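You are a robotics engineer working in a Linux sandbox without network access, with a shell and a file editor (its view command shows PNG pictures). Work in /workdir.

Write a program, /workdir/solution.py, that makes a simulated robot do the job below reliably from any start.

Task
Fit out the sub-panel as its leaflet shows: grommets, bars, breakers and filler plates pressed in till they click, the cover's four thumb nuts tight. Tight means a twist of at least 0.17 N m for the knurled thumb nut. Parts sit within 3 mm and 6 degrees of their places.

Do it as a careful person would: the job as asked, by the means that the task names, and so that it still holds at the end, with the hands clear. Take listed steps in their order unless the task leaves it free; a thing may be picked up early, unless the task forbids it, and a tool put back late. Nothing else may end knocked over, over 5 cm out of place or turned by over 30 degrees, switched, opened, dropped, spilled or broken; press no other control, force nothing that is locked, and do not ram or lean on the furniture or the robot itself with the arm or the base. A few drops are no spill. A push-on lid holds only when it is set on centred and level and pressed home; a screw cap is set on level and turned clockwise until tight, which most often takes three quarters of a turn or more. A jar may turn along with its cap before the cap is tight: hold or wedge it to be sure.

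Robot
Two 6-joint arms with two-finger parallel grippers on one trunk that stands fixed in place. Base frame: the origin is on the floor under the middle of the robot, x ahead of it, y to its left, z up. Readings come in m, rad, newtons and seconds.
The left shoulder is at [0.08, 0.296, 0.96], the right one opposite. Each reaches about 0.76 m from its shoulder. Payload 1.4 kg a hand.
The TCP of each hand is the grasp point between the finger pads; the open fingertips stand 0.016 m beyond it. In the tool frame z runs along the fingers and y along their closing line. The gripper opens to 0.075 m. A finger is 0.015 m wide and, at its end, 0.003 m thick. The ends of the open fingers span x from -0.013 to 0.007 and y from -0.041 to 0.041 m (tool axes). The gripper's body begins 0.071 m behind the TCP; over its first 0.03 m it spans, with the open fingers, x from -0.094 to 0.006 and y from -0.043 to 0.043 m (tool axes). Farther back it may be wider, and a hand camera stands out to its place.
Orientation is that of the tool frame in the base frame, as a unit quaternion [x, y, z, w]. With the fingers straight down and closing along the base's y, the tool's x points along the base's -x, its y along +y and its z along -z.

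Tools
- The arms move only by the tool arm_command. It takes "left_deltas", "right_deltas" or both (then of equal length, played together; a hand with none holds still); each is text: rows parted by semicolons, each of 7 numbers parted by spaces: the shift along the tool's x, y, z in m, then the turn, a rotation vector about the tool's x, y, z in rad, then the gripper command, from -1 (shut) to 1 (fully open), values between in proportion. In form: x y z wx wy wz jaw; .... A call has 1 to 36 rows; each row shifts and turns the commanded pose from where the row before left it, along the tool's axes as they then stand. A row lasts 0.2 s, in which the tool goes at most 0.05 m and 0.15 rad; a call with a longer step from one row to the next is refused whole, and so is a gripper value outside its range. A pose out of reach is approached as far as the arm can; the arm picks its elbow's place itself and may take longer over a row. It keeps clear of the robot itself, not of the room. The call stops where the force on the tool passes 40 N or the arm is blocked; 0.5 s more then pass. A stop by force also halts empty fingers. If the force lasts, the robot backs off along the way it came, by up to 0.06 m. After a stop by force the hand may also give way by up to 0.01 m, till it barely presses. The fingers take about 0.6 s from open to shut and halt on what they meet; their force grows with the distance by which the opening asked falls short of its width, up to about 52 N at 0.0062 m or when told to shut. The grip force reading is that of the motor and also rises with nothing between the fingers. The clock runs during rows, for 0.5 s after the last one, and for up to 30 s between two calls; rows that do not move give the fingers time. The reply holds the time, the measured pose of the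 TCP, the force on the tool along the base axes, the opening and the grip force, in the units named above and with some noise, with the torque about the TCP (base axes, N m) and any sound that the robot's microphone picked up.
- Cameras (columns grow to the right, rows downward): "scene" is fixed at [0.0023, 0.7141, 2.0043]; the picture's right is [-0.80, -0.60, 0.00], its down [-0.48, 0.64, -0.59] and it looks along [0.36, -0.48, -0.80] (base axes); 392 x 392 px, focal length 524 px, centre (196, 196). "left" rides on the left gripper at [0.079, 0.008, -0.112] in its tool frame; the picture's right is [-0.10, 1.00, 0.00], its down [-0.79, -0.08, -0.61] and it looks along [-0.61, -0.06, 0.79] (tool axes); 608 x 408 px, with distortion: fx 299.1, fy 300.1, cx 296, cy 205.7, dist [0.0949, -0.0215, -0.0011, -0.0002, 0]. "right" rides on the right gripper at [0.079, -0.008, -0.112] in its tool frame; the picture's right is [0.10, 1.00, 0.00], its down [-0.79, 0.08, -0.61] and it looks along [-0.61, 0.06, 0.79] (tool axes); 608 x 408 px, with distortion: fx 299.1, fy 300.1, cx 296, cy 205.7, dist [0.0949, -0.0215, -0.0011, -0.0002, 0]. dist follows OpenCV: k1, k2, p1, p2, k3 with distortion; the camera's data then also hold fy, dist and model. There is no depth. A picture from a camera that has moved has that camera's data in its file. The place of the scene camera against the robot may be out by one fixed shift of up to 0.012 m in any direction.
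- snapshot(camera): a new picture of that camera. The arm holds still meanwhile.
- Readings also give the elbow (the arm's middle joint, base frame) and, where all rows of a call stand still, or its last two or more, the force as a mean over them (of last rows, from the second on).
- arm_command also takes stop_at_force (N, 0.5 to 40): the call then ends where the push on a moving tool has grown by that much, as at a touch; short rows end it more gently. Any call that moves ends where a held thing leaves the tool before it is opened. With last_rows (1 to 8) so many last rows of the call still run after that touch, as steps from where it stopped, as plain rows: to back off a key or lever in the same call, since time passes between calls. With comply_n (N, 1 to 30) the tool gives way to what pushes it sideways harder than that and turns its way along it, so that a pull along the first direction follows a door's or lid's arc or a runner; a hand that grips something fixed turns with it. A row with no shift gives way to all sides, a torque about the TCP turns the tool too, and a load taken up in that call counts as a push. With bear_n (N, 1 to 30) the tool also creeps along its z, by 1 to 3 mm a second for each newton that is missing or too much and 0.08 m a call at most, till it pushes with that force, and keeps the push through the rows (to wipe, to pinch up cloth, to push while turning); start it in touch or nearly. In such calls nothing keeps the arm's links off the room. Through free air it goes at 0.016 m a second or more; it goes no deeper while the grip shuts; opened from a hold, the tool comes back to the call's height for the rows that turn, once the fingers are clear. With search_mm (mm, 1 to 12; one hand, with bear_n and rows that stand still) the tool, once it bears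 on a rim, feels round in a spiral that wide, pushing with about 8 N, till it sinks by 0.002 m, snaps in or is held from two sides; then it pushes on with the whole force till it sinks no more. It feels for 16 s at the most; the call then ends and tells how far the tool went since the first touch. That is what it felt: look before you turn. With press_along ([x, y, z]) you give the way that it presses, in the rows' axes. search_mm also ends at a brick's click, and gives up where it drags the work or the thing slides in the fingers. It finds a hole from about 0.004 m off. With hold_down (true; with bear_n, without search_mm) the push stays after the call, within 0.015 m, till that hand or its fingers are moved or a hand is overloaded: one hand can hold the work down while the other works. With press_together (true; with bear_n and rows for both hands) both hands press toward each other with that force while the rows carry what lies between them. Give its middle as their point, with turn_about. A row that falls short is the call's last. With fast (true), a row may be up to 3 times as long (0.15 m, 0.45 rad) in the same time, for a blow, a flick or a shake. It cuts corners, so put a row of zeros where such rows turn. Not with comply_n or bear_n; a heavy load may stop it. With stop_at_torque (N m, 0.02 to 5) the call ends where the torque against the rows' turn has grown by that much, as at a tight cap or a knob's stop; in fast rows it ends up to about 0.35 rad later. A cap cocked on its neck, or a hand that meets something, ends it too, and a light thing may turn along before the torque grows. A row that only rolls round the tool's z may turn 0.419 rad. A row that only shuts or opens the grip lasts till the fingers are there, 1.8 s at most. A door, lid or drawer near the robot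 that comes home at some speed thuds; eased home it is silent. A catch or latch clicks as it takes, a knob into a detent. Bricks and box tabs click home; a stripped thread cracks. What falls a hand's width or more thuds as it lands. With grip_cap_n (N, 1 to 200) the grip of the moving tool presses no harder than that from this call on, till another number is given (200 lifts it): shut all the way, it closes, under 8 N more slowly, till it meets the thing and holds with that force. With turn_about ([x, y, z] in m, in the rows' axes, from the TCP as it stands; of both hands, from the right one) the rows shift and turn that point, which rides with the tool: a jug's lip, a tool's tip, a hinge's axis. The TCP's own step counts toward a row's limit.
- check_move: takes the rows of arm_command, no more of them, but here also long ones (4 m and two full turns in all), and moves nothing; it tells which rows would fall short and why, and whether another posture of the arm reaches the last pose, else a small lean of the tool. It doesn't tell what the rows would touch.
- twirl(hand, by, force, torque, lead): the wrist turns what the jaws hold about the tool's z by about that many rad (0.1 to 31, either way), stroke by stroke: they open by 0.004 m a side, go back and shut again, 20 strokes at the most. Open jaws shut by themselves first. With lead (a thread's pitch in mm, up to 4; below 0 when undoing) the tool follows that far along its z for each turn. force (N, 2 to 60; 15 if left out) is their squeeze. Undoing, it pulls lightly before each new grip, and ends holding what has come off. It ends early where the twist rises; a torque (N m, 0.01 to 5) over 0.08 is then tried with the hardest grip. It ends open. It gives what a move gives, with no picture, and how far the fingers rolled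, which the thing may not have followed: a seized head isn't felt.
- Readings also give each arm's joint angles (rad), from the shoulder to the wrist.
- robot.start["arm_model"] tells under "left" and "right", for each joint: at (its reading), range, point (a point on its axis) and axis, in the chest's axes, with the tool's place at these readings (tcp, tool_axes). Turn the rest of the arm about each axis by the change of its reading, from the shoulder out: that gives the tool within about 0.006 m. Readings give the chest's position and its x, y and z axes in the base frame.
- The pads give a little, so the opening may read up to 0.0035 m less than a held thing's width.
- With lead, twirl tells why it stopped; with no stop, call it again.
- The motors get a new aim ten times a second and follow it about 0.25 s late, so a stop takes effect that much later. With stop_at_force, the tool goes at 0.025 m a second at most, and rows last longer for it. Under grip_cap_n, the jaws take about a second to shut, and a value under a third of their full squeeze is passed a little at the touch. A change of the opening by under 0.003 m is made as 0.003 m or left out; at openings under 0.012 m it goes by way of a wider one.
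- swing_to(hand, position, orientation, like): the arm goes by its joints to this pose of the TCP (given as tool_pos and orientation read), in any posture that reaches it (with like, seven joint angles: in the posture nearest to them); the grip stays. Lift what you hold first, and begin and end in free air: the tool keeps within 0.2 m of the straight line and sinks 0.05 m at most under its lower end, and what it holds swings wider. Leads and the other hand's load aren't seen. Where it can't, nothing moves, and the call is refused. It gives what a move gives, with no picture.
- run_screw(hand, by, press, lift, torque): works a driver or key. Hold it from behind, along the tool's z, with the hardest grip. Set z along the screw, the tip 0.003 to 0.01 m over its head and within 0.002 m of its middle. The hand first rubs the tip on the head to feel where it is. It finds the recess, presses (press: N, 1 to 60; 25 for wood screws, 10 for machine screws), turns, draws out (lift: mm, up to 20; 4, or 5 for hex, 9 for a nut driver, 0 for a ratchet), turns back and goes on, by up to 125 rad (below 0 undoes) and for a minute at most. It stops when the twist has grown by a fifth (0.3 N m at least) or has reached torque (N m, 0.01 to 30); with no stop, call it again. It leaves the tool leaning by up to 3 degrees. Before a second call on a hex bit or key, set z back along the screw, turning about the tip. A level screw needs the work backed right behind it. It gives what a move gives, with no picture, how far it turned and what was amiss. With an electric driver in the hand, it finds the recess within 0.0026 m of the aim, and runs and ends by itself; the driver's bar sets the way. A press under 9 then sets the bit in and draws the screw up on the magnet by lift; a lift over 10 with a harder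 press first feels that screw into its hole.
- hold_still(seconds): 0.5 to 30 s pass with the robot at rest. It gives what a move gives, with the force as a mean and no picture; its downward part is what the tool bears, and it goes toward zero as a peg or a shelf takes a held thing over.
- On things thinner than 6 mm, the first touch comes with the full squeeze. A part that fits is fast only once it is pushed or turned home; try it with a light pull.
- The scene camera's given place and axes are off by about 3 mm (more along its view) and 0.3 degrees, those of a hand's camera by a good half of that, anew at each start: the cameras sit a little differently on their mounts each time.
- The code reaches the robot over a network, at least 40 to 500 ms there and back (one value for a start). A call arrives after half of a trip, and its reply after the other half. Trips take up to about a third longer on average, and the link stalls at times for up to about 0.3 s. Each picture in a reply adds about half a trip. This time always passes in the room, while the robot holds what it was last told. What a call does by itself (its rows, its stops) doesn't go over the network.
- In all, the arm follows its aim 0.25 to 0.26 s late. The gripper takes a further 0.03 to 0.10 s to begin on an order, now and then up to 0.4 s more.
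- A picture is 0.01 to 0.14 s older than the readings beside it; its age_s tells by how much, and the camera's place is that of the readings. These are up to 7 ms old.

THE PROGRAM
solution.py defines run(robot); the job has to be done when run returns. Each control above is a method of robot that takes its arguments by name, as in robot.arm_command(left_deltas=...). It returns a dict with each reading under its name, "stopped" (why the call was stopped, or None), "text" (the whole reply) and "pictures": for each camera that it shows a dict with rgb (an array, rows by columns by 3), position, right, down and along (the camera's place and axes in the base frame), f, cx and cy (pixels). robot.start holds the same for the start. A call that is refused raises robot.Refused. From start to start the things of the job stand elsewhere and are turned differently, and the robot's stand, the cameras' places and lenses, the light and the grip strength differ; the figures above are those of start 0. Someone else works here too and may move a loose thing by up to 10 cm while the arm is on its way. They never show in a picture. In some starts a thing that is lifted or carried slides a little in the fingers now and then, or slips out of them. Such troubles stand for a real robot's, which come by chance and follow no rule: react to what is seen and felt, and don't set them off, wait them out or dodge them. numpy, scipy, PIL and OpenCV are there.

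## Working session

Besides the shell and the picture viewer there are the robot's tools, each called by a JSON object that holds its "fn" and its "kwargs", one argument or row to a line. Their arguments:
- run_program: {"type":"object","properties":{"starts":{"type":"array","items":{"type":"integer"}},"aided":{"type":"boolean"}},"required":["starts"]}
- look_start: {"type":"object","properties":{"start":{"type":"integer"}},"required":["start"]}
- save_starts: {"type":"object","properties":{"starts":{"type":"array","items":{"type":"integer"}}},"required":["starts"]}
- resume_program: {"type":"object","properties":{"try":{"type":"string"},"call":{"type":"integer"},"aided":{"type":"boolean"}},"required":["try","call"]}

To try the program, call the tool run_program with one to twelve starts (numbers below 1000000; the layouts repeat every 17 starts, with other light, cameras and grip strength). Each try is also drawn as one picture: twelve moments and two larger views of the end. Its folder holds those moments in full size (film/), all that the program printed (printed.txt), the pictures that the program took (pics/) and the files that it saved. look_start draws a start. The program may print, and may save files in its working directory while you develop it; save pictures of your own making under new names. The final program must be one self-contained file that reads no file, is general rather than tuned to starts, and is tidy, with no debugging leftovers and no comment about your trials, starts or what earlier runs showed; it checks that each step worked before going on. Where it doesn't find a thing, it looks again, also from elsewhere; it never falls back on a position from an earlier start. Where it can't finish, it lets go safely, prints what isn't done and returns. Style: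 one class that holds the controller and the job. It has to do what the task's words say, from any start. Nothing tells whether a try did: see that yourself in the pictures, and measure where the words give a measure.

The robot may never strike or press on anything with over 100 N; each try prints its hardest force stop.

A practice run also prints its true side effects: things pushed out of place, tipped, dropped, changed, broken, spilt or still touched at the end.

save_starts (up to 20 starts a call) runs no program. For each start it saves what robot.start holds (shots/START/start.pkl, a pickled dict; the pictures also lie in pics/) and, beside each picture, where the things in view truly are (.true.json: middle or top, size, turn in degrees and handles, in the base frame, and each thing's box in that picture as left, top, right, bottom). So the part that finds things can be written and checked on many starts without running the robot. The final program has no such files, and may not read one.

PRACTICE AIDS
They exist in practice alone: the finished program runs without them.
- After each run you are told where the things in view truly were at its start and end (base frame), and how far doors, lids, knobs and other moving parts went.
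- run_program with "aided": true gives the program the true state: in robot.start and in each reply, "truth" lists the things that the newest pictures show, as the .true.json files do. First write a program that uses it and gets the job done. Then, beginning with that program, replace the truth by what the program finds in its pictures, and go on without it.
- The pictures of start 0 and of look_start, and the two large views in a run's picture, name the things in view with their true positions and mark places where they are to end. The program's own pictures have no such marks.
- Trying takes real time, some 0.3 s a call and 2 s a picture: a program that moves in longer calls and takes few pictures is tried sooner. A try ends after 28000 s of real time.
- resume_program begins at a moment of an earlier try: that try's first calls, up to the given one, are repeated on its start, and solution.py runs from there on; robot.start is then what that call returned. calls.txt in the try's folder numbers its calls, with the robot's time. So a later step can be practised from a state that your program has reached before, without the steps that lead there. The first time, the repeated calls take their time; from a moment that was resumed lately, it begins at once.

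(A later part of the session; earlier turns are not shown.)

```bash
cd /workdir; cat src/c_models.py src/d_parts.py
```

```text
# ---------------------------------------------------------------- the things of the job

TABLE_Z = 0.74
PANEL_HEIGHT = 21.8
PITCH, SLOT_Y, SLOT_Z = 26.2, 16.2, 10
HOLES = [(-75, 80.7), (0, 80.7), (75, 80.7)]
SEAT_X, SEAT_Y = 65, -63.9
STUDS = [(-147, -87.1), (147, 87.1), (147, -87.1), (-147, 87.1)]
RIM = 61.4


def ridge(axis, at, span, **options):
    """A rib or rail of the slots, at a place along an axis."""
    pts = [(at + s * half, t, z) for s in (-1, 1) for t in span for half, z in ((2.5, SLOT_Z), (2.5, 13.6), (0.8, 15.8))]
    return solid('black', np.array(pts)[:, [axis, 1 - axis, Z]], step=6, **options)


def panel_shape():
    """x runs to the right, y to the back, z up from the panel's floor."""
    solids = [box('steel', 330, 210, (-3.6, 0), step=8), box('board', 360.2, 236.8, (-PANEL_HEIGHT, -3.6), step=8),
              box('black', 269.6, (-22.7, 54.5), (0, SLOT_Z), step=5)]
    for s, paint in ((-1, 'white'), (1, 'green')):
        solids += [box('steel', (s * 162, s * 165), 210, (0, RIM), step=6), box('steel', 330, (s * 102, s * 105), (0, RIM), step=6),
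                   ridge(Y, SLOT_Y + s * 36.1, (-133, 133)),
                   box(paint, (s * SEAT_X - 49.6, s * SEAT_X + 49.6), (SEAT_Y - 12.7, SEAT_Y + 12.7), (0, 7.7), step=4)]
    for x, y in STUDS:
        solids += [box('steel', np.sign(x) * np.array([131.5, 165]), np.sign(y) * np.array([72, 105]), (RIM - 3, RIM), step=3),
                   rod('metal', (x, y), 5, (RIM, RIM + 18.2), sides=12)]
    solids += [rod('hole', at, 20.4, (0, 0.1), sides=24) for at in HOLES]
    solids += [ridge(X, k * PITCH, (SLOT_Y - 36, SLOT_Y + 36), edges=abs(k) == 5) for k in range(-5, 6)]
    for x in np.arange(-4.5, 5) * PITCH:
        solids.append(box('copper', (x - 6.4, x + 6.4), (24.1, 47.1), (SLOT_Z, SLOT_Z + 0.1), step=3))
    return shape(solids)


def finger_solids(side):
    """One finger in the tool's frame, with its pad on y = 0; rows are x, z and its inner and outer y."""
    pieces = [[(-5.7, 15, 0, 2.2), (6.6, 15, 0, 2.2), (7.9, -14, 0, 6.6), (-27, -14, 0, 6.6)],
              [(7.9, -14, 0, 6.6), (-27, -14, 0, 6.6), (8, -55, 2.9, 23.5), (-50, -55, 0, 23.5), (-46, -35, 0, 14)],
              [(8.5, -55, 2, 24), (-98, -46, 0, 24), (-60, -42, 0, 21), (9, -68, 2, 24), (-98, -68, 0, 24)]]
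    return [solid('hand', [(x, side * y, z) for x, z, *ys in rows for y in ys], step=2, edges=i < 2)
            for i, rows in enumerate(pieces)]


PANEL = panel_shape()
FINGERS = {side: shape(finger_solids(side)) for side in (-1, 1)}
PALM = shape([box('hand', (-94, 9), 92, (-101, -57), edges=False), rod('hand', (-44, 0), 58, (-165, -101), edges=False)])
TABLE = shape([box('wood', 2000, 2000, (-20, 0), edges=False)])
TRUNK = shape([box('hand', (-200, 163), 816, (0, 893)), *(rod('hand', (60, y), 146, (0, 1020), sides=8) for y in (-300, 300))])
PANEL_DOTS = speckles(PANEL, 1600)
PANEL_DOTS = PANEL_DOTS[(PANEL_DOTS[:, 5] > 0.5) | (PANEL_DOTS[:, 4] < -0.5)]

# The hand as an obstacle and as points to keep clear; the farther from the fingertips, the more room a point needs.
WRIST = shape(PALM.solids + [box('hand', (-80, -8), 80, (-200, -150)), box('hand', (68, 104), 52, (-144, -106)),
                             box('hand', (-20, 80), 30, (-150, -118))])
PAD = np.array([0, 0, 0.010])
FINGER_POINTS = np.vstack([shell(FINGERS[1].solids[:1], 0.004), shell(FINGERS[1].solids[1:], 0.012)])
HAND_POINTS = np.vstack([FINGER_POINTS, FINGER_POINTS * (1, -1, 1), shell(WRIST.solids, 0.022)])
HAND_SPREAD = np.outer(np.repeat([0.5, -0.5, 0], [len(FINGER_POINTS)] * 2 + [len(HAND_POINTS) - 2 * len(FINGER_POINTS)]), (0, 1, 0))
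FINGER_TIPS, TIPS_SPREAD = (a[HAND_POINTS[:, Z] > -0.015] for a in (HAND_POINTS, HAND_SPREAD))
PAD_POINTS = np.array([(x, 0, z) for z in np.arange(15, -15, -1.5) for x in np.arange(6.6, -5.8 + (z - 15) * 0.73, -1.5)]) / 1000
HAND_DOUBT = 0.045 * np.maximum(norm(HAND_POINTS - PAD) - 0.015, 0)


def hand_shapes(width, T=np.eye(4), body=WRIST):
    gap = (width if width > 0.001 else -0.0015) / 2
    return [(FINGERS[side], T @ frame((0, side * gap, 0))) for side in (-1, 1)] + [(body, T)]


def hand_room(things, tools, widths):
    """The room between a list of (shape, pose) and the hand, at each of its poses and openings."""
    pts = put(tools, HAND_POINTS + np.multiply.outer(widths, HAND_SPREAD))
    return (gaps(things, pts, 0.028) - HAND_DOUBT).min(-1)


DIM = dict(  #dbg
 breaker=dict(w=24.5, l=74.0, fw=19.9, f1=33.6, fh=8.5, fc=2.0, bh=50.0, nw=24.5, nl=45.8, nh=65.0, tw=18.4, tl=10.4, ty=-2.5, th=75.0, tc=0.9, lw=24.0, l0=8.5, l1=21.3, sy=-30.7, sd=8.7, sh=1.3, cw=11.5, c0=29.6, c1=42.3, extra=26.3),  #dbg
 bar=dict(l=90.0, w=16.0, h=9.5, bl=85.3, bw=11.2, bh=21, hz=15.5, hd=3.8, hp=10.4, sd=6, top=23),  #dbg
 grommet=dict(d=27.0, h=21.0, f=8.9, s=19.3, s0=17.0, c=2.0, hole=11.9),  #dbg
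 nut=dict(d=24.0, h=15.0, f=5.3, s=14.0, hole=4.4),  #dbg
 filler=dict(w=25.0, l=54.0, p0=6.0, p1=9.2, fw=20.0, fl=45.2, hw=9.4, hl=27.7, h=19.0),  #dbg
 cover=dict(w=330.0, d=210.0, t=1.5, wx=133.3, w0=-8.2, w1=41.6, yl=149.5, y0=66.8, y1=82.0, ll=201.2, l0=-90.5, l1=-53.8, hl=67.6, h0=-35.5, h1=-24.0, h=22.0, hx=147.3, hy=87.1, hd=8.1))  #dbg


def breaker_shape(paint, poles, g=None):
    g = NS(**(g or DIM['breaker']))
    more = g.extra * (poles - 1)
    toggle = [(x * (g.tw + more - 2 * a) / 2, g.ty + y * (g.tl - 2 * b) / 2, z) for x, y in grid((-1, 1), (-1, 1))
              for a, b, z in ((0, g.tc, g.nh), (g.tc, 0, g.nh), (0, g.tc, g.th - g.tc), (g.tc, 0, g.th - g.tc), (g.tc, g.tc, g.th))]
    solids = [box('black', g.w + more, g.l, (g.fh, g.bh)),
              box('black', g.nw + more, g.nl, (g.bh, g.nh)), solid(paint, toggle, step=2),
              box(paint, g.lw + more, (g.l0, g.l1), (g.nh, g.nh + 0.1), step=2)]
    for x in (np.arange(poles) - (poles - 1) / 2) * g.extra:
        solids += [solid('black', [(x + a * (g.fw / 2 - c), b * (g.f1 - c), z) for a, b in grid((-1, 1), (-1, 1)) for c, z in ((g.fc, 0), (0, g.fc), (0, g.fh))]),
                   rod('brass', (x, g.sy), g.sd, (g.bh, g.bh + g.sh), sides=12),
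                   box('metal', (x - g.cw / 2, x + g.cw / 2), (-g.l / 2 - 0.2, -g.l / 2), (g.c0, g.c1))]
    return shape(solids)


def bar_shape(paint, g=None):
    g = NS(**(g or DIM['bar']))
    solids = [box(paint, g.l, g.w, (0, g.h), step=2), box('metal', g.bl, g.bw, (g.h, g.bh), step=2)]
    for x in (np.arange(8) - 3.5) * g.hp:
        solids += [rod('black', (x, g.hz), g.hd, (-g.bw / 2 - 0.1, g.bw / 2 + 0.1), Y, 8),
                   rod('metal', (x, 0), g.sd, (g.bh, g.top), sides=8, edges=False)]
    return shape(solids)


def grommet_shape(g=None):
    g = NS(**(g or DIM['grommet']))
    return shape([rod('white', (0, 0), g.s, (0, g.f), sides=24), rod('white', (0, 0), g.d, (g.f, g.h), sides=32),
                  rod('black', (0, 0), g.hole, (g.h, g.h + 0.1))])


def nut_shape(g=None):
    g = NS(**(g or DIM['nut']))
    return shape([rod('metal', (0, 0), g.s, (0, g.f)), rod('metal', (0, 0), g.d, (g.f, g.h), sides=32),
                  rod('black', (0, 0), g.hole, (g.h, g.h + 0.1))])


def filler_shape(g=None):
    g = NS(**(g or DIM['filler']))
    return shape([box('black', g.fw, g.fl, (0, g.p0), step=2), box('black', g.w, g.l, (g.p0, g.p1), step=2),
                  box('black', g.hw, g.hl, (g.p1, g.h), step=2)])


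def cover_shape(g=None):
    g = NS(**(g or DIM['cover']))
    top = (g.t, g.t + 0.1)
    solids = [box('steel', g.w, (-g.d / 2, g.w0), (0, g.t), step=5), box('steel', g.w, (g.w1, g.d / 2), (0, g.t), step=5),
              box('steel', (-g.w / 2, -g.wx), (g.w0, g.w1), (0, g.t), step=5),
              box('steel', (g.wx, g.w / 2), (g.w0, g.w1), (0, g.t), step=5),
              box('black', g.hl, (g.h0, g.h1), (g.t, g.h)), box('yellow', g.yl, (g.y0, g.y1), top, step=4),
              box('white', g.ll, (g.l0, g.l1), top, step=4)]
    return shape(solids + [rod('wood', at, g.hd, top, sides=12) for at in grid((-g.hx, g.hx), (-g.hy, g.hy))])


def lit(dots, pose):
    """The dots that can show when a part rests thus; the shaded sides of light things tell little."""
    up = dots[:, 3:6] @ pose[Z, :3]
    weight = np.where((up > 0.5) | ~np.isin(dots[:, 6], [PAINT['white'], PAINT['metal']]), 1, 0.3)
    return np.c_[dots[:, :7], dots[:, 7] * weight][up > -0.5]


def kind(name, model, count, turns, ways, weight=0):
    """turns: how many yaws look alike (0: all); ways: the turns that bring it from upright to each way it can rest."""
    corners = np.vstack([s.pts for s in model.solids])
    middle = (model.low + model.high) / 2
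    radius = norm((corners - middle)[:, :2]).max()
    dots, few = speckles(model, 60 + 5000 * radius), speckles(model, 1600 * radius)
    poses = [frame(turn=turn) @ frame(-middle) for turn in ways]
    rests = [NS(pose=lifted(T, -put(T, corners)[:, Z].min()), dots=lit(dots, T), few=lit(few, T),
                key=lit(dots[np.isin(dots[:, 6], COLOURS)][::4], T)) for T in poses]
    return NS(name=name, model=model, count=count, turns=turns, rests=rests, middle=middle, radius=radius, few=few, weight=weight,
              skin=shell(model.solids, radius / 7), step=max(0.007, radius / 10))


UPRIGHT, QUARTER = (0, 0, 0), np.pi / 2
ON_SIDES = [UPRIGHT, (0, QUARTER, 0), (0, -QUARTER, 0)]
KINDS = {k.name: k for k in (
    kind('cover', cover_shape(), 1, 1, [UPRIGHT], weight=3),
    kind('30 A breaker', breaker_shape('green', 2), 1, 1, ON_SIDES),
    kind('20 A breaker', breaker_shape('red', 1), 3, 1, ON_SIDES),
    kind('15 A breaker', breaker_shape('blue', 1), 3, 1, ON_SIDES),
    kind('neutral bar', bar_shape('white'), 1, 2, [UPRIGHT, (QUARTER, 0, 0), (-QUARTER, 0, 0)]),
    kind('ground bar', bar_shape('green'), 1, 2, [UPRIGHT, (QUARTER, 0, 0), (-QUARTER, 0, 0)]),
    kind('filler plate', filler_shape(), 2, 2, [UPRIGHT]),
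    kind('grommet', grommet_shape(), 3, 0, [UPRIGHT]),
    kind('thumb nut', nut_shape(), 4, 0, [UPRIGHT]))}
FAMILIES = [[kind for name, kind in KINDS.items() if name.endswith(ends)]
            for ends in ('cover', 'breaker', ('bar', 'plate'), ('grommet', 'nut'))]


def sites_of(name):
    """Boxes whose faces the pads can take, each with its closing axis. A part is seated only by the first."""
    g = NS(**DIM[{'plate': 'filler'}.get(name.split()[-1], name.split()[-1])])
    if name.endswith('breaker'):
        more = g.extra * name.startswith('30')
        toggle = g.tw + more, (g.ty - g.tl / 2, g.ty + g.tl / 2), (g.nh, g.th)
        return [(X, *toggle), (Y, *toggle), (Y, g.nw + more, g.nl, (g.bh, g.nh)), (X, g.w + more, g.l, (g.fh, g.bh)),
                (Z, g.fw + more, (23, 33), (0, g.bh)), (Z, g.fw + more, (-33, -23), (0, g.bh)),
                (Z, g.fw + more, (6, 22), (0, g.nh)), (Z, g.fw + more, (-22, -9), (0, g.nh))]
    if name.endswith('bar'):
        return [(Y, span, g.bw, (g.h, g.bh)) for span in (14, (20, 40))] + [(Z, span, g.bw, (0, g.top)) for span in (16, (22, 42))]
    if name == 'cover':
        return [(Y, span, (g.h0, g.h1), (g.t, g.h)) for span in (18, (14, 33), (-33, -14))]
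    if name == 'filler plate':
        return [(X, g.hw, 14, (g.p1, g.h))]
    return [(Y, 4, g.d, (max(g.f, g.h - 12), g.h))]


@lru_cache
def grips_of(name):
    """For each site and each way to come at it, the tool's pose on the part that gives the pads the best hold."""
    kind, rows = KINDS[name], []
    part = [(kind.model, np.eye(4))]
    for i, (axis, *spans) in enumerate(sites_of(name)):
        site = box('hand', *spans, edges=False)
        middle, half = (site.low + site.high) / 2, (site.high - site.low) / 2
        width, plane = 2 * half[axis], np.arange(3) != axis
        shifts = grid(*[np.linspace(-1, 1, 9) * (half[k] + 0.003) if k != axis else [0] for k in range(3)])
        closing = {X: about(Z, QUARTER), Y: np.eye(4), Z: about(X, QUARTER)}[axis]
        for angle, flip in grid(np.radians(np.arange(0, 360, 12 if i else 6)), (0, np.pi) if kind.turns == 1 or i else (0,)):
            tools = frame(middle + shifts) @ closing @ about(Y, angle) @ about(Z, flip) @ frame(-PAD)
            pads, way = put(tools, PAD_POINTS) - middle, tools[0, :3, Z]
            touch = (np.abs(pads) < half + 3e-4)[..., plane].all(-1)
            hold = np.sqrt(np.minimum(touch.sum(1) / (60 if kind.turns else 10), 1)) - 12 * norm(shifts)
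            low, high = (kind.model.low, kind.model.high) if i else (site.low, site.high)
            beyond = (pads + middle > high - 0.0015) & (way > 0.4) | (pads + middle < low + 0.0015) & (way < -0.4)
            hold[beyond[..., plane if i else [Z]].any((1, 2))] = 0
            able = np.flatnonzero(hold > 0.3)
            able = able[gaps(part, put(tools[able], FINGER_TIPS + (width + 0.004) * TIPS_SPREAD)).min(-1) > 0.0013]
            if len(able):
                k = able[hold[able].argmax()]
                if gaps(part, put(tools[k], HAND_POINTS + (width + 0.01) * HAND_SPREAD)).min() > 0.0013:
                    rows.append((tools[k], width, min(1, hold[k] + 0.15), i == 0 and way[Z] < -0.45))
    return NS(**dict(zip(('tool', 'width', 'worth', 'seats'), map(np.array, zip(*rows)))))


def subset(grips, which):
    return NS(**{key: np.asarray(value)[which] for key, value in vars(grips).items()})


def spins(kind):
    """The turns that leave a part looking the same."""
    return about(Z, np.linspace(0, 2 * np.pi, kind.turns or 36, endpoint=False))


def task(name, place, *at):
    return NS(kind=KINDS[name], place=place, seat=frame(np.array(at) / 1000))


def slot(number):
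    return (number - 5.5) * PITCH, SLOT_Y


LEAFLET = [*(task('grommet', f'hole {i + 1}', *at, -8.7) for i, at in enumerate(HOLES)),
           task('neutral bar', 'the white seat', -SEAT_X, SEAT_Y, 2.5), task('ground bar', 'the green seat', SEAT_X, SEAT_Y, 2.5),
           task('30 A breaker', 'slots 1 and 2', *slot(1.5), SLOT_Z),
           *(task('20 A breaker', f'slot {n}', *slot(n), SLOT_Z) for n in (3, 5, 6)),
           *(task('15 A breaker', f'slot {n}', *slot(n), SLOT_Z) for n in (4, 7, 8)),
           task('cover', 'the studs', 0, 0, RIM),
           *(task('thumb nut', f'stud {i + 1}', *at, RIM + 1.5) for i, at in enumerate(STUDS)),
           *(task('filler plate', f'slot {n}', *slot(n), RIM - 4.5) for n in (9, 10))]


def overlap(a, b):
    """Whether two parts would take up the same room."""
    for one, other in ((a, b), (b, a)) if norm(a.pose[:3, 3] - b.pose[:3, 3]) < 2 * (a.kind.radius + b.kind.radius) else ():
        pts, model = put(inv(other.pose) @ one.pose, one.kind.few[:, :3]), other.kind.model
        if ((pts > model.low + (0.003, 0.003, -0.001)) & (pts < model.high - (0.003, 0.003, -0.001))).all(1).mean() > 0.15:
            return True
    return False
```

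```bash
cd /workdir; cat src/e_job.py src/f_motion.py
```

```text
# ---------------------------------------------------------------- the controller and the job

# An arm's reading errors: its base (shift, turn), its joints' zeros, its camera's mount (shift, turn).
ERROR_MEAN = np.r_[0, 0, 0, 0, -0.016, 0, 0, 0.01, 0.015, -0.017, np.zeros(8)]
ERROR_SPREAD = np.r_[[0.002] * 3, 0.006, 0.008, 0.003, 0.015, 0.012, 0.015, 0.05, 0.04, 0.04, [0.002] * 3, [0.004] * 3]
BACKLASH = 0.0022
SPRINGS = np.array([80, 80, 80, 10, 10, 10])
STICTION = np.array([3.3, 13.5, 4.5, 5, 5.5, 4]) / 1000
FLEX = 0.075
LONGEST_LEAD = 0.1
FULL_OPENING = 0.075
SURVEY = [(0, 0.16, 1.0, 0), (0, 0.3, 1.02, 10), (5, 0.36, 1.04, 25), (-20, 0.34, 1.04, 25), (-22, 0.2, 1.0, 3)]
NUDGES = 0.0013 * np.array([(0, 0), (1, 0), (-1, 0), (0, 1), (0, -1), (2, 1), (-2, -1), (-2, 1), (2, -1)])
MEETINGS = frame((0.4, 0, 0.97), Rotation.random(900, random_state=0).as_rotvec())


class Setback(Exception):
    """A step did not go as planned."""


class Job:
    def __init__(self, robot):
        self.robot, self.reading = robot, robot.start
        self.hands = [self.new_hand(name, side) for name, side in (('left', 1), ('right', -1))]
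        self.panel, self.sightings, self.parts, self.bounds, self.area = None, [], [], [], None
        self.clicked = False

    # ------------------------------------------------------------ readings and calibration

    def new_hand(self, name, side):
        arm = arm_geometry(self.reading['arm_model'][name], np.array([0, 0, 0.96]))
        hand = NS(name=name, side=side, arm=arm, errors=ERROR_MEAN.copy(), play=0.0, q=None, jaw=1.0, held=None,
                  grip=None, load=0, astray=False, bias=np.zeros(6), strain=np.zeros(6), mount_fits=[])
        self.read(hand)
        hand.aim = hand.q.copy()
        hand.mount = inv(forward(arm, hand.q)) @ develop(self.reading['pictures'][name]).read
        return hand

    def read(self, hand):
        """The joints' readings are coarse: sharpen them with the reading of the tool's pose."""
        r, arm = {key[len(hand.name) + 1:]: v for key, v in self.reading.items() if key.startswith(hand.name)}, hand.arm
        q = (np.array(r['joint angles'])[JOINTS] - arm.zero) * arm.sign
        back = inv(forward(arm, q))
        weight = 1 / np.repeat([1.2e-4, 1e-3], 3)
        J = twist(back @ forward(arm, q + 1e-4 * np.eye(6))).T * 1e4 * weight[:, None]
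        miss = twist(back @ frame(r['tool_pos'], Rotation.from_quat(r['orientation']).as_rotvec())) * weight
        q += np.linalg.solve(J.T @ J + np.eye(6) / 4e-4 ** 2, J.T @ miss)
        if hand.q is not None:
            hand.play = np.clip(hand.play + hand.q[0] - q[0], -BACKLASH, BACKLASH)
        hand.q, hand.width, hand.force, hand.moment = q, r['width'], np.array(r['force']), np.array(r['moment'])

    @staticmethod
    def base_of(hand, errors):
        return hand.arm.shifts[0] @ untwist(errors[:6]) @ inv(hand.arm.shifts[0])

    def tool(self, hand, q=None, play=None, errors=None):
        """Where the tool truly is at these readings."""
        q, errors = hand.q - hand.strain if q is None else q, hand.errors if errors is None else errors
        play = np.multiply.outer(hand.play if play is None else play, np.eye(6)[0])
        return self.base_of(hand, errors) @ forward(hand.arm, q + errors[6:12] + sag(hand.arm, q) + play)

    def joints(self, hand, T):
        """The readings at which the tool truly is at T."""
        q = inverse(hand.arm, inv(self.base_of(hand, hand.errors)) @ T)
        return q - hand.errors[6:12] - sag(hand.arm, q)

    def camera_mount(self, hand, errors=None):
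        return hand.mount @ untwist((hand.errors if errors is None else errors)[12:])

    def view_of(self, hand, picture):
        view = develop(picture)
        view.hand, view.play, view.width = hand, hand.play, hand.width
        view.q = inverse(hand.arm, view.read @ inv(hand.mount)) - hand.strain
        back = inv(self.camera_mount(hand))
        hit = cast(hand_shapes(hand.width, back, PALM), rays_at(view, coarse_pixels(view)))
        blocked = (hit.thing >= 0).reshape(-1, len(range(0, view.size[0], COARSE))).astype(np.uint8)
        view.whole = view.valid
        view.valid = view.whole & (cv2.dilate(cv2.resize(blocked, view.size), np.ones((9, 9))) == 0)
        return self.locate(view)

    def locate(self, view):
        view.pose = self.tool(view.hand, view.q, view.play) @ self.camera_mount(view.hand)
        return view

    def sight_panel(self, view, found):
        """Keep a fit of the panel for the calibration; a little is allowed for what the arm's model lacks."""
        loose = np.linalg.inv(found.info + stiffness(1, 1)) + np.linalg.inv(stiffness(4e-4, 0.0015))
        self.sightings.append(NS(hand=view.hand, q=view.q, play=view.play, back=inv(found.T),
                                 root=np.linalg.cholesky(np.linalg.inv(loose)).T))

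    def calibrate(self):
        """Fit the panel's place and both arms' reading errors to all sightings of the panel."""
        stacks = [[np.array([getattr(s, key) for s in self.sightings if s.hand is hand])
                   for key in ('q', 'play', 'back', 'root')] for hand in self.hands]

        def place(x):
            return frame((x[0], x[1], TABLE_Z + PANEL_HEIGHT / 1000), (0, 0, x[2]))

        def misses(x):
            errors = x[3:].reshape(2, -1)
            out = [((errors - ERROR_MEAN) / ERROR_SPREAD).ravel()]
            for hand, e, (q, play, back, root) in zip(self.hands, errors, stacks):
                out += [m.root @ twist(m.back @ inv(self.camera_mount(hand, e))) for m in hand.mount_fits]
                if len(q):
                    seen = inv(self.tool(hand, q, play, e) @ self.camera_mount(hand, e)) @ place(x)
                    out.append(np.einsum('nij,nj->ni', root, twist(back @ seen)).ravel())
            return np.concatenate(out)

        start = np.r_[twist(self.panel)[[0, 1, 5]], self.hands[0].errors, self.hands[1].errors]
        x = settle_fit(misses, start, len(start) - 3)
        self.panel = place(x)
        self.hands[0].errors, self.hands[1].errors = x[3:].reshape(2, -1)
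        self.misses = misses(x)  #dbg

    def fit_mount(self, view):
        """The open fingers in a picture tell how the camera sits on the hand."""
        hand = view.hand
        pair = shape([solid('hand', put(T, s.pts) * 1000, step=2)
                      for model, T in hand_shapes(view.width)[:2] for s in model.solids[:2]])
        lower = NS(**{**vars(view), 'valid': view.whole & (np.arange(view.size[1]) < view.centre[1] + 90)[:, None]})
        found = fit(lower, pair, inv(hand.mount), prior=stiffness(0.02, 0.004), reaches=(5, 3, 2))
        if found and found.score > 0.4:
            loose = np.linalg.inv(found.info + stiffness(0.02, 0.004)) + np.linalg.inv(stiffness(4e-4, 0.002))
            hand.mount_fits.append(NS(back=inv(found.T), root=np.linalg.cholesky(np.linalg.inv(loose)).T))

    # ------------------------------------------------------------ finding the panel

    def spot_panel(self, view):
        """Search one view for the panel, by its colours and then by its edges."""
        view.suits = rate_paints(view)
        explain(view, [(TABLE, frame((0, 0, TABLE_Z)))])
        trials = grid(np.arange(0.25, 0.76, 0.025), np.arange(-0.4, 0.41, 0.025), np.radians(np.arange(-150, -29, 12)))
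        poses = flat_poses(trials, TABLE_Z + PANEL_HEIGHT / 1000)
        gain, area = gains(view, PANEL_DOTS, poses)
        if area[gain.argmax()] < 15000:
            return None
        T = inv(view.pose) @ poses[gain.argmax()]
        for span, count, blur in (((0.045, 0.045, 0.21), (17, 17, 11), 2.5), ((0.008, 0.008, 0.04), (7, 7, 7), 1.5)):
            poses = T @ flat_poses(grid(*[np.linspace(-1, 1, n) for n in count]) * span, 0)
            T = poses[edge_gains(view, outline(view, PANEL, T), poses, blur).argmax()]
        view.coarse, view.best = T, (gain.max(), area[gain.argmax()])  #dbg
        found = fit(view, PANEL, T, reaches=(10, 8, 6, 4, 3, 2, 1.5))
        return found if found and found.score > 0.45 and found.count > 400 else None

    # ------------------------------------------------------------ moving

    def command(self, hand, rows, **options):
        text = ';'.join(' '.join(f'{v:.6f}' for v in (*row, hand.jaw)) for row in rows)
        self.reading = self.robot.arm_command(**{hand.name + '_deltas': text}, **options)
        self.clicked |= 'snap' in self.reading.get('heard', '')
        for each in self.hands:
            self.read(each)
        odd = {k: v for k, v in self.reading.items() if not k.startswith(('left_', 'right_', 'chest', 'stop', 'left joints', 'right joints')) and k not in ('time', 'text', 'pictures', 'truth')}  #dbg
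        if odd: log('   reply:', odd)  #dbg
        short = [text for key, text in self.reading.items() if 'out of reach' in key]
        if self.reading['stopped'] or short:
            hand.aim, hand.astray, hand.strain = hand.q.copy(), True, np.zeros(6)
            raise Setback(self.reading['stopped'] or short[0])

    def send(self, hand, aims, **options):
        """Command a list of postures, one a row."""
        aims = np.clip(aims, *(hand.arm.limits + (0.02, -0.02)).T)
        for i in range(0, len(aims), 36):
            poses = forward(hand.arm, np.vstack([hand.aim, aims[i:i + 36]]))
            self.command(hand, twist(inv(poses[:-1]) @ poses[1:]), **options)
            hand.aim = aims[i:i + 36][-1]

    def glide(self, hand, postures, step=0.04, **options):
        """Aim through these postures, easing in and out."""
        knots = np.vstack([hand.aim, postures])
        fine = np.vstack([np.linspace(a, b, 12, endpoint=False) for a, b in zip(knots, knots[1:])] + [knots[-1]])
        poses = forward(hand.arm, fine)
        moves = twist(inv(poses[:-1]) @ poses[1:])
        rows = np.r_[0, np.cumsum(np.maximum(norm(moves[:, :3]) / step, norm(moves[:, 3:]) / min(0.13, 5 * step)) + 1e-9)]
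        count = int(np.ceil(rows[-1])) + (2 if rows[-1] > 1 else 0)
        pace = np.minimum(np.minimum(np.arange(count), np.arange(count)[::-1]) + 0.7, 2.2)
        times = np.cumsum(pace) / pace.sum() * rows[-1]
        self.send(hand, np.array([np.interp(times, rows, column) for column in fine.T]).T, **options)

    def set_jaw(self, hand, width, **options):
        hand.jaw = float(np.clip(2 * width / FULL_OPENING - 1, -1, 1))
        self.send(hand, [hand.aim], **options)

    def snapshot(self, hand):
        return self.view_of(hand, self.robot.snapshot(camera=hand.name)['pictures'][hand.name])

    def rates(self, hand, q, point=(0, 0, 0)):
        """Shift of a point of the tool, and its turn, per turn of each joint (base axes)."""
        F = link_frames(hand.arm, q)
        axes = np.array([F[j][:3, AXES[j]] for j in range(6)])
        return np.c_[np.cross(axes, put(F[6], point) - np.array([T[:3, 3] for T in F[:6]])), axes].T

    def friction(self, hand, q):
        """How far each joint's aim has to lead before it moves."""
        return STICTION * (1, 2 * norm(forward(hand.arm, q)[:2, 3] - hand.arm.links[0, :2]), 1, 1, 1, 1)

    def burden(self, hand, q):
        """How far each joint's aim has to lead to bear the weight in the hand."""
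        if not hand.load:
            return np.zeros(6)
        return hand.load * self.rates(hand, q, inv(hand.grip.tool)[:3, 3])[Z] / SPRINGS

    def move(self, hand, postures, step=0.04, free=True):
        """Bring the readings along these postures, allowing for the joints' friction and for their sag under load."""
        knots = np.vstack([hand.q - hand.strain, postures])
        way, friction = np.tanh(np.diff(knots, axis=0) / 0.0015), self.friction(hand, knots[-1])
        burdens = np.array([self.burden(hand, q) for q in knots])
        self.glide(hand, knots + hand.bias + (1 + FLEX) * burdens + friction * np.vstack([way[:1], way]), step)
        lag, hand.strain = hand.aim - hand.q - burdens[-1], FLEX * burdens[-1]
        if free:
            hand.bias += 0.5 * (lag - friction * way[-1] - hand.bias) * (np.abs(knots[-1] - knots[-2]) > 0.0015)
            hand.bias = hand.bias.clip(lag - friction - 0.004, lag + friction + 0.004).clip(-0.025, 0.025)

    def slide(self, hand, T, step=0.012, free=True):
        """Take the tool to T in a straight line."""
        here = self.tool(hand)
        way = twist(inv(here) @ T)
        shares = np.linspace(0, 1, 2 + int(norm(way[:3]) / 0.02 + norm(way[3:]) / 0.1))[1:, None]
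        self.move(hand, self.joints(hand, here @ untwist(shares * way)), step, free)

    def miss(self, hand, T, point=PAD):
        return put(self.tool(hand), point) - put(T, point)

    def correct(self, hand, T, point, spare=0.002, free=True):
        """One step toward T that leaves small errors of height and turn alone, since chasing them only adds jitter."""
        here, miss = self.tool(hand), self.miss(hand, T, point)
        turn, pivot = twist(T @ inv(here))[3:], put(here, point)
        shift = miss.clip(-spare, spare) * UP - miss
        self.slide(hand, frame(pivot + shift, turn - turn.clip(-0.008, 0.008)) @ frame(-pivot) @ here, 0.006, free)

    def settle(self, hand, T, within=0.001, point=PAD, tries=8, spare=0.002):
        """Correct till a point of the tool is where it should be."""
        trace = []  #dbg
        for _ in range(tries):
            miss = self.miss(hand, T, point)
            trace.append(f'{norm(miss[:2]) * 1000:.1f}/{miss[Z] * 1000:.0f}')  #dbg
            if norm(miss[:2]) < within and abs(miss[Z]) < spare:
                break
            self.correct(hand, T, point, spare / 2)
        log('   settle', *trace, (self.miss(hand, T, point) * 1000).round(1))  #dbg

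    def press(self, hand, T, force, point):
        """Push down with a force at a point of the tool, which is kept over its place at T; gives the force made."""
        q = self.joints(hand, lifted(T, self.miss(hand, T, point)[Z]))
        push = -force * self.rates(hand, q, point)[Z] / SPRINGS
        share = min(1, LONGEST_LEAD / (norm(forward(hand.arm, q + push)[:3, 3] - forward(hand.arm, q)[:3, 3]) + 1e-6))
        self.glide(hand, [q + hand.bias + (1 + FLEX) * share * push + self.friction(hand, q) * np.tanh(push / 0.004)], 0.012)
        hand.strain = FLEX * share * push
        return share * force

    def bear(self, hand, force):
        """Go on from the hardest press that a command can make to a harder one."""
        aim = forward(hand.arm, hand.aim)
        way = (aim[:3, 3] - forward(hand.arm, hand.q)[:3, 3]) @ aim[:3, :3]
        hand.astray = True
        self.command(hand, np.zeros((10, 6)), bear_n=force, press_along=(way / norm(way)).tolist())

    def regain(self, hand, rise=0.01):
        """After a halt the commanded pose is not known exactly: command one outright, a little higher."""
        T = lifted(forward(hand.arm, hand.q - hand.strain), rise)
        self.reading = self.robot.swing_to(hand=hand.name, position=T[:3, 3].tolist(), like=self.reading[hand.name + '_joint angles'],
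                                           orientation=Rotation.from_matrix(T[:3, :3]).as_quat().tolist())
        self.read(hand)
        hand.aim, hand.astray, hand.strain = inverse(hand.arm, T), False, np.zeros(6)
        log('   regain', ((hand.aim - hand.q) * 1000).round(), self.reading['stopped'])  #dbg

    @staticmethod
    def wrist_room(hand, postures):
        return gaps([(TRUNK, np.eye(4))], link_frames(hand.arm, postures)[3][..., :3, 3], 0.1) - 0.035

    def room_along(self, hand, postures):
        """The room that the hand and what it holds have at each posture."""
        tools, other = self.tool(hand, postures), self.other(hand)
        things = self.obstacles(hand.held) + hand_shapes(other.width, self.tool(other))
        room = hand_room(things, tools, np.full(len(tools), max(hand.width, (hand.jaw + 1) / 2 * FULL_OPENING)))
        if hand.held:
            room = np.minimum(room, gaps(things, put(tools @ inv(hand.grip.tool), hand.held.kind.skin)).min(-1))
        return np.minimum(room, self.wrist_room(hand, postures))

    def travel(self, hand, goal):
        """Go to a posture by the simplest way that is clear."""
        rise, home = np.array([0, -0.12, 0, 0.12, 0, 0]), self.home(hand)
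        ends = np.minimum(self.room_along(hand, np.array([hand.q, goal])), 0.016)
        ways = [[hand.q + a * rise, *via, goal + b * rise, goal] for via in ([], [home], [np.r_[goal[0], home[1:]]])
                for a, b in ((0, 0), (1, 1), (2, 1), (1, 2), (2, 2), (3, 3), (4, 4))]
        best = NS(room=-1)
        for way in ways:
            knots = np.vstack([hand.q, way])
            path = np.vstack([np.linspace(a, b, 1 + int(np.abs(b - a).max() / 0.03), endpoint=False) for a, b in zip(knots, knots[1:])])
            far = np.min([np.abs(path - q).max(1) / 0.1 + end / 0.016 for q, end in zip((hand.q, goal), ends)], 0).clip(0, 1)
            room = (self.room_along(hand, path) - 0.013 * far).min()
            if room > best.room:
                best = NS(room=room, way=knots[1:][norm(np.diff(knots, axis=0)) > 0])
            if room > 0:
                break
        log(f'   travel {hand.name} way {ways.index(way) if False else len(best.way)} room {best.room * 1000:.0f} ends', (ends * 1000).round())  #dbg
        if len(best.way):
            self.move(hand, best.way)

    def home(self, hand):
        return self.joints(hand, aimed((0.22, 0.3 * hand.side, 1.0), 0, 0))

    def rest(self, hand):
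        if np.abs(hand.q - self.home(hand)).max() > 0.1:
            self.travel(hand, self.home(hand))
```

```bash
cd /workdir; cat src/g_find.py src/h_plan.py
```

```text
    # ------------------------------------------------------------ finding the parts

    def scene(self, without=None):
        return [(TABLE, frame((0, 0, TABLE_Z))), (PANEL, self.panel)] + [
            (part.kind.model, part.pose) for part in self.parts if part is not without]

    def around(self, view, pose, without=None):
        """What may hide or border a thing at this pose, in the camera's frame."""
        back, toward = inv(view.pose), pose[:3, 3] - view.pose[:3, 3]
        things = self.scene(without)
        offsets = np.array([put(T, model.corners.mean(0)) for model, T in things]) - view.pose[:3, 3]
        reach = np.array([norm(model.high - model.low) / 2 + 0.09 for model, _ in things])
        near = norm(np.cross(offsets, toward / norm(toward))) < reach
        return [(model, back @ T) for (model, T), keep in zip(things, near) if keep]

    @staticmethod
    def total_gain(views, dots, poses):
        total = np.zeros(len(poses))
        for view in views:
            P = put(inv(view.pose), poses[:, :3, 3])
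            seen = np.flatnonzero((np.abs(pixels(view, P) - view.size / 2) < view.size / 2 + 40).all(1) & (norm(P) < 0.65))
            for some in np.array_split(seen, len(seen) // 2000 + 1):
                gain, area = gains(view, dots, poses[some])
                total[some] += gain - area
        return total

    def seeds(self, views):
        """Places on the table where the pictures show something that is not yet accounted for."""
        spots = put(self.panel, np.c_[grid(np.arange(-0.6, 0.6, 0.007), np.arange(-0.28, 0.23, 0.007), [-0.008])])
        total, count = np.zeros(len(spots)), np.full(len(spots), 1e-3)
        for view in views:
            P = put(inv(view.pose), spots)
            u, v = (pixels(view, P) / COARSE + 0.5).clip(0, np.array(view.depth.shape[::-1]) - 1).astype(int).T
            weight = (P[:, Z] < view.depth[v, u] + 0.003) * (P[:, Z] > 0) * (norm(P) < 0.65) / norm(P) ** 4
            total, count = total + weight * view.gain[v, u].max(1), count + weight
        return spots[total / count > 1.0, :2]

    def refine(self, views, offer):
        """Climb from a rough pose on the table to the best gain near it."""
        kind, place = offer.kind, twist(offer.pose @ inv(offer.rest.pose))[[0, 1, 5]]
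        steps = grid((0, -0.5, 0.5), (0, -0.5, 0.5), np.array([0, -1, 1]) / kind.radius if kind.turns else [0])
        for span in (1, 1, 0.5, 0.5, 0.25):
            places = place + span * kind.step * steps
            gain = self.total_gain(views, offer.rest.dots, flat_poses(places, TABLE_Z) @ offer.rest.pose)
            place = places[gain.argmax()]
        offer.pose, offer.merit = flat_poses(place, TABLE_Z) @ offer.rest.pose, gain.max()

    def fit_lying(self, view, part, closely=False):
        """Fit a part that lies on something level to one view's edges."""
        prior, up = stiffness(0.005, 0.08 if part.kind.turns else 0.002, frame(part.kind.middle)), part.pose[Z, :3]
        prior += stiffness((1, 1, 0.002 if closely else 0.001), (0.005, 0.005, 9), frame(part.kind.middle) @ inv(part.pose * (1, 1, 1, 0) + np.diag((0, 0, 0, 1))))
        problem = view, part.kind.model, inv(view.pose) @ part.pose, self.around(view, part.pose, part), prior
        return seek(*problem) if closely else fit(*problem, (6, 3, 1.5))

    def recheck(self, view, part):
        """Set a lying part's pose as a close view shows it; gives how well they agree."""
        found = self.fit_lying(view, part, closely=True)
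        if not found:
            return 0
        middle, shift = put(part.pose, part.kind.middle), view.pose @ found.T @ inv(part.pose)
        log(f'   recheck {found.score:.2f} {found.count}', ((put(shift, middle) - middle) * 1000).round(1), (twist(shift)[3:] * 1000).round())  #dbg
        if found.score > 0.35:
            part.pose = frame(put(shift, middle)) @ about(Z, twist(shift)[5]) @ frame(-middle) @ part.pose
        return found.score

    def sharpen(self, views, part):
        """Set a lying part's pose from the edges in the nearest views; gives how well they agree with it."""
        middle, found = put(part.pose, part.kind.middle), []
        for view in sorted(views, key=lambda view: norm(view.pose[:3, 3] - middle)):
            f = self.fit_lying(view, part) if len(found) < 3 else None
            if f and f.count > len(part.kind.model.marks) / 14:
                if f.score < 0.25 and not found:
                    return f.score
                shift = view.pose @ f.T @ inv(part.pose)
                found.append([*(put(shift, middle) - middle)[:2], twist(shift)[5], f.score, f.count / f.T[Z, 3] ** 4])
        if not found:
            return 0
        found = np.array(found)
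        x, y, yaw = np.average(found[:, :3], 0, found[:, 4] * found[:, 3] ** 4 + 1e-9)
        part.pose = frame(middle + (x, y, 0)) @ about(Z, yaw) @ frame(-middle) @ part.pose
        return np.average(found[:, 3], 0, found[:, 4])

    def find_parts(self, views):
        """Add the parts that are not yet known. The best offer is checked ever more closely till it is taken or dropped."""
        for view in views:
            explain(view, self.scene())
        for family in FAMILIES:
            seeds = self.seeds(views)
            offers = [offer for kind in family if self.missing(kind) and len(seeds) for offer in self.offers(views, kind, seeds)]
            patience = 60 * sum(self.missing(kind) for kind in family)
            while offers and patience:
                patience -= 1
                best = offers.pop(np.argmax([offer.merit for offer in offers]))
                if best.stage == 0:
                    self.refine(views, best)
                elif best.stage == 1:
                    best.score = self.sharpen(views, best)
                    best.merit = self.total_gain(views, best.rest.dots, best.pose[None])[0] * min(1, best.score / 0.62) ** 2
                else:
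                    log('found', best.kind.name, put(best.pose, best.kind.middle).round(3), f'{best.score:.2f} {best.merit:.0f}')  #dbg
                    self.parts.append(best)
                    for view in views:
                        explain(view, [(best.kind.model, best.pose)], afresh=False)
                    offers = [offer for offer in offers if self.missing(offer.kind) and not overlap(offer, best)]
                    continue
                best.stage += 1
                twin = any(o.kind is best.kind and o.stage >= best.stage and norm(twist(inv(o.pose) @ best.pose) * (1, 1, 1, 0.03, 0.03, 0.03)) < 0.003 for o in offers)
                if best.merit > 0 and best.score > 0.35 and not twin and not any(overlap(best, part) for part in self.parts):
                    offers.append(best)

    def missing(self, kind):
        return kind.count - sum(part.kind is kind for part in self.parts)

    def offers(self, views, kind, seeds):
        """Rough poses of a kind of part that suit the pictures better than those next to them."""
        yaws = np.arange(0, 2 * np.pi / kind.turns, min(0.35, 2 * kind.step / kind.radius)) if kind.turns else np.zeros(1)
        seeds = np.unique(np.round(seeds / kind.step), axis=0) * kind.step
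        places = np.c_[np.repeat(seeds, len(yaws), 0), np.tile(yaws, len(seeds))]
        found = []
        for rest in kind.rests:
            poses = flat_poses(places, TABLE_Z) @ rest.pose
            gain = np.zeros(len(poses))
            likely = self.total_gain(views, rest.key, poses) > 0 if len(rest.key) else gain == 0
            gain[likely] = self.total_gain(views, rest.few, poses[likely])
            while gain.max() > 0:
                i = gain.argmax()
                found.append(NS(kind=kind, rest=rest, pose=poses[i], merit=gain[i], stage=0, score=1))
                same_way = np.cos((places[:, 2] - places[i, 2]) * kind.turns) > 0.7
                gain[(norm(places[:, :2] - places[i, :2]) < 2.5 * kind.step) & same_way] = 0
        return found

    # ------------------------------------------------------------ planning how to hold a part

    def other(self, hand):
        return self.hands[hand is self.hands[0]]

    def obstacles(self, without=None):
        return self.scene(without) + self.bounds + [(TRUNK, np.eye(4))]

    def ease(self, hand, poses, grips, things=None, spare=0.01):
        """From 0 to 1 for each pose of a part and each grip: how well the hand gets there from above."""
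        tools = poses[:, None] @ grips.tool
        score = np.min([slack(hand.arm, self.joints(hand, lifted(tools, h))) for h in (0, 0.05)], 0)
        score = np.sqrt((score / 0.35).clip(0, 1))
        if things is not None:
            score *= (0.6 - 0.4 * tools[..., Z, Z]) * (tools[..., Z, Z] < -0.4)
            i, k = np.nonzero(score)
            room = hand_room(things, lifted(tools[i, k], 0.003), np.minimum(grips.width[k] + spare, FULL_OPENING))
            room = np.minimum(room, self.wrist_room(hand, self.joints(hand, tools[i, k])))
            score[i, k] *= ((room - 0.0015) / 0.004).clip(0, 1)
        return score

    def stages(self, part):
        """Free places on the table where a part can be stood to be taken anew, each with its yaws."""
        things, kind = self.scene(part)[1:], part.kind
        spots = grid(np.arange(0.2, 0.75, 0.02), np.arange(-0.55, 0.55, 0.02), [TABLE_Z + 0.005])
        inside = -(spots[:, :2] @ self.area[:, :2].T + self.area[:, 2]).max(1)
        free = np.minimum(gaps(things, spots, 0.15), 3 * inside + 0.02)
        free -= 0.012 + (kind.model.high - kind.model.low)[:2].min() / 2
        free, places = free.clip(0, 0.04) / (0.2 + norm(spots[:, :2] - (0.35, 0))), []
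        while len(places) < 12 and free.any():
            spot = spots[free.argmax()]
            free[norm(spots - spot) < 0.08] = 0
            poses = flat_poses(grid([spot[X]], [spot[Y]], np.radians(np.arange(0, 360, 15))), TABLE_Z)
            corners = put(poses, kind.model.corners)[..., :2]
            fits = (corners @ self.area[:, :2].T + self.area[:, 2]).max((1, 2)) < 0.02
            poses = poses[fits & (gaps(things, put(poses, kind.few[:, :3])).min(1) > 0.012)]
            places += [poses] * (len(poses) > 0)
        return places

    def meetings(self, hand, grips):
        """How well a hand can hold a part by each grip at each of the poses for handing over."""
        tools = MEETINGS[:, None] @ grips.tool
        high = (put(tools, WRIST.corners).min(-2)[..., [X, Z]] > (0.15, TABLE_Z + 0.13)).all(-1)
        return self.ease(hand, MEETINGS, grips) * high * (tools[..., Y, Z] * hand.side < 0.1)

    @staticmethod
    def apart(first, second):
        """From 0 to 1 for each pair of grips: how much room two hands on one part leave each other."""
        room = np.zeros((len(first.tool), len(second.tool)))
        for i, (tool, width) in enumerate(zip(first.tool, first.width)):
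            k = np.flatnonzero(second.tool[:, :3, Z] @ tool[:3, Z] < 0.3)
            things = hand_shapes(width, tool)[:2] + hand_shapes(width + 0.012, tool)
            room[i, k] = hand_room(things, second.tool[k], np.minimum(second.width[k] + 0.012, FULL_OPENING))
        return ((room - 0.002) / 0.006).clip(0, 1)

    def prospects(self, hand, part, grips, task, depth, memo):
        """For each grip: how well the part gets from there to its seat with so many changes of grip, and the next step."""
        things, full = self.obstacles(part), grips_of(part.kind.name)
        seats = self.panel @ task.seat @ spins(part.kind)
        score = np.zeros((len(seats), len(grips.tool)))
        score[:, grips.seats] = self.ease(hand, seats, subset(grips, grips.seats), things, 0.006)
        value, steps = score.max(0), [NS(how='seat', pose=seats[i]) for i in score.argmax(0)]
        if not depth:
            return value, steps
        onward = {}
        for each in self.hands:
            if (each.name, depth) not in memo:
                memo[each.name, depth] = self.prospects(each, part, full, task, depth - 1, memo)[0] * full.worth
            useful = np.argsort(-memo[each.name, depth])[:min(80, np.count_nonzero(memo[each.name, depth]))]
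            onward[each.name] = subset(full, useful), memo[each.name, depth][useful]

        def offer(scores, step):
            for k in np.flatnonzero(scores > value):
                value[k], steps[k] = scores[k], step(k)

        takes, worth = onward[self.other(hand).name]
        if part.kind.radius > 0.035 and len(worth):
            mine, its = self.meetings(hand, grips), self.meetings(self.other(hand), takes)
            both = np.array([(column[:, None] * its).max(0) for column in mine.T])
            pairs = 0.6 * both * self.apart(grips, takes) * worth
            offer(pairs.max(1), lambda k: NS(how='hand over', grip=subset(takes, pairs[k].argmax()),
                                             pose=MEETINGS[(mine[:, k] * its[:, pairs[k].argmax()]).argmax()]))
        if 'stages' not in memo:
            memo['stages'] = self.stages(part)
        for poses in memo['stages'] if value.max() < 0.4 else ():
            after = np.max([(self.ease(each, poses, onward[each.name][0], things) * onward[each.name][1]).max(1, initial=0)
                            for each in self.hands], 0)
            if after.any():
                best = np.argsort(-after)[:np.count_nonzero(after)]
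                poses, after = (poses[best], after[best, None]) if part.kind.turns else (poses, after.max())
                score = 0.5 * self.ease(hand, poses, grips, things) * after
                offer(score.max(0), lambda k: NS(how='stand', pose=poses[score[:, k].argmax()]))
        return value, steps

    def best_pick(self, part, task, depth):
        """The hand and grip to take a part with, and how well the whole way to its seat promises to go."""
        grips, poses, best, memo = grips_of(part.kind.name), part.pose @ spins(part.kind), NS(value=0), {}
        for hand in self.hands:
            score = self.ease(hand, poses, grips, self.obstacles(part)) * grips.worth
            able = np.flatnonzero(score.any(0))
            if len(able):
                value, steps = self.prospects(hand, part, subset(grips, able), task, depth, memo)
                value *= score.max(0)[able]
                k = value.argmax()
                if value[k] > best.value:
                    best = NS(value=value[k], hand=hand, part=part, grip=subset(grips, able[k]), step=steps[k],
                              pick=score.max(0)[able[k]],  #dbg
                              pose=poses[score[:, able[k]].argmax()])
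        return best
```

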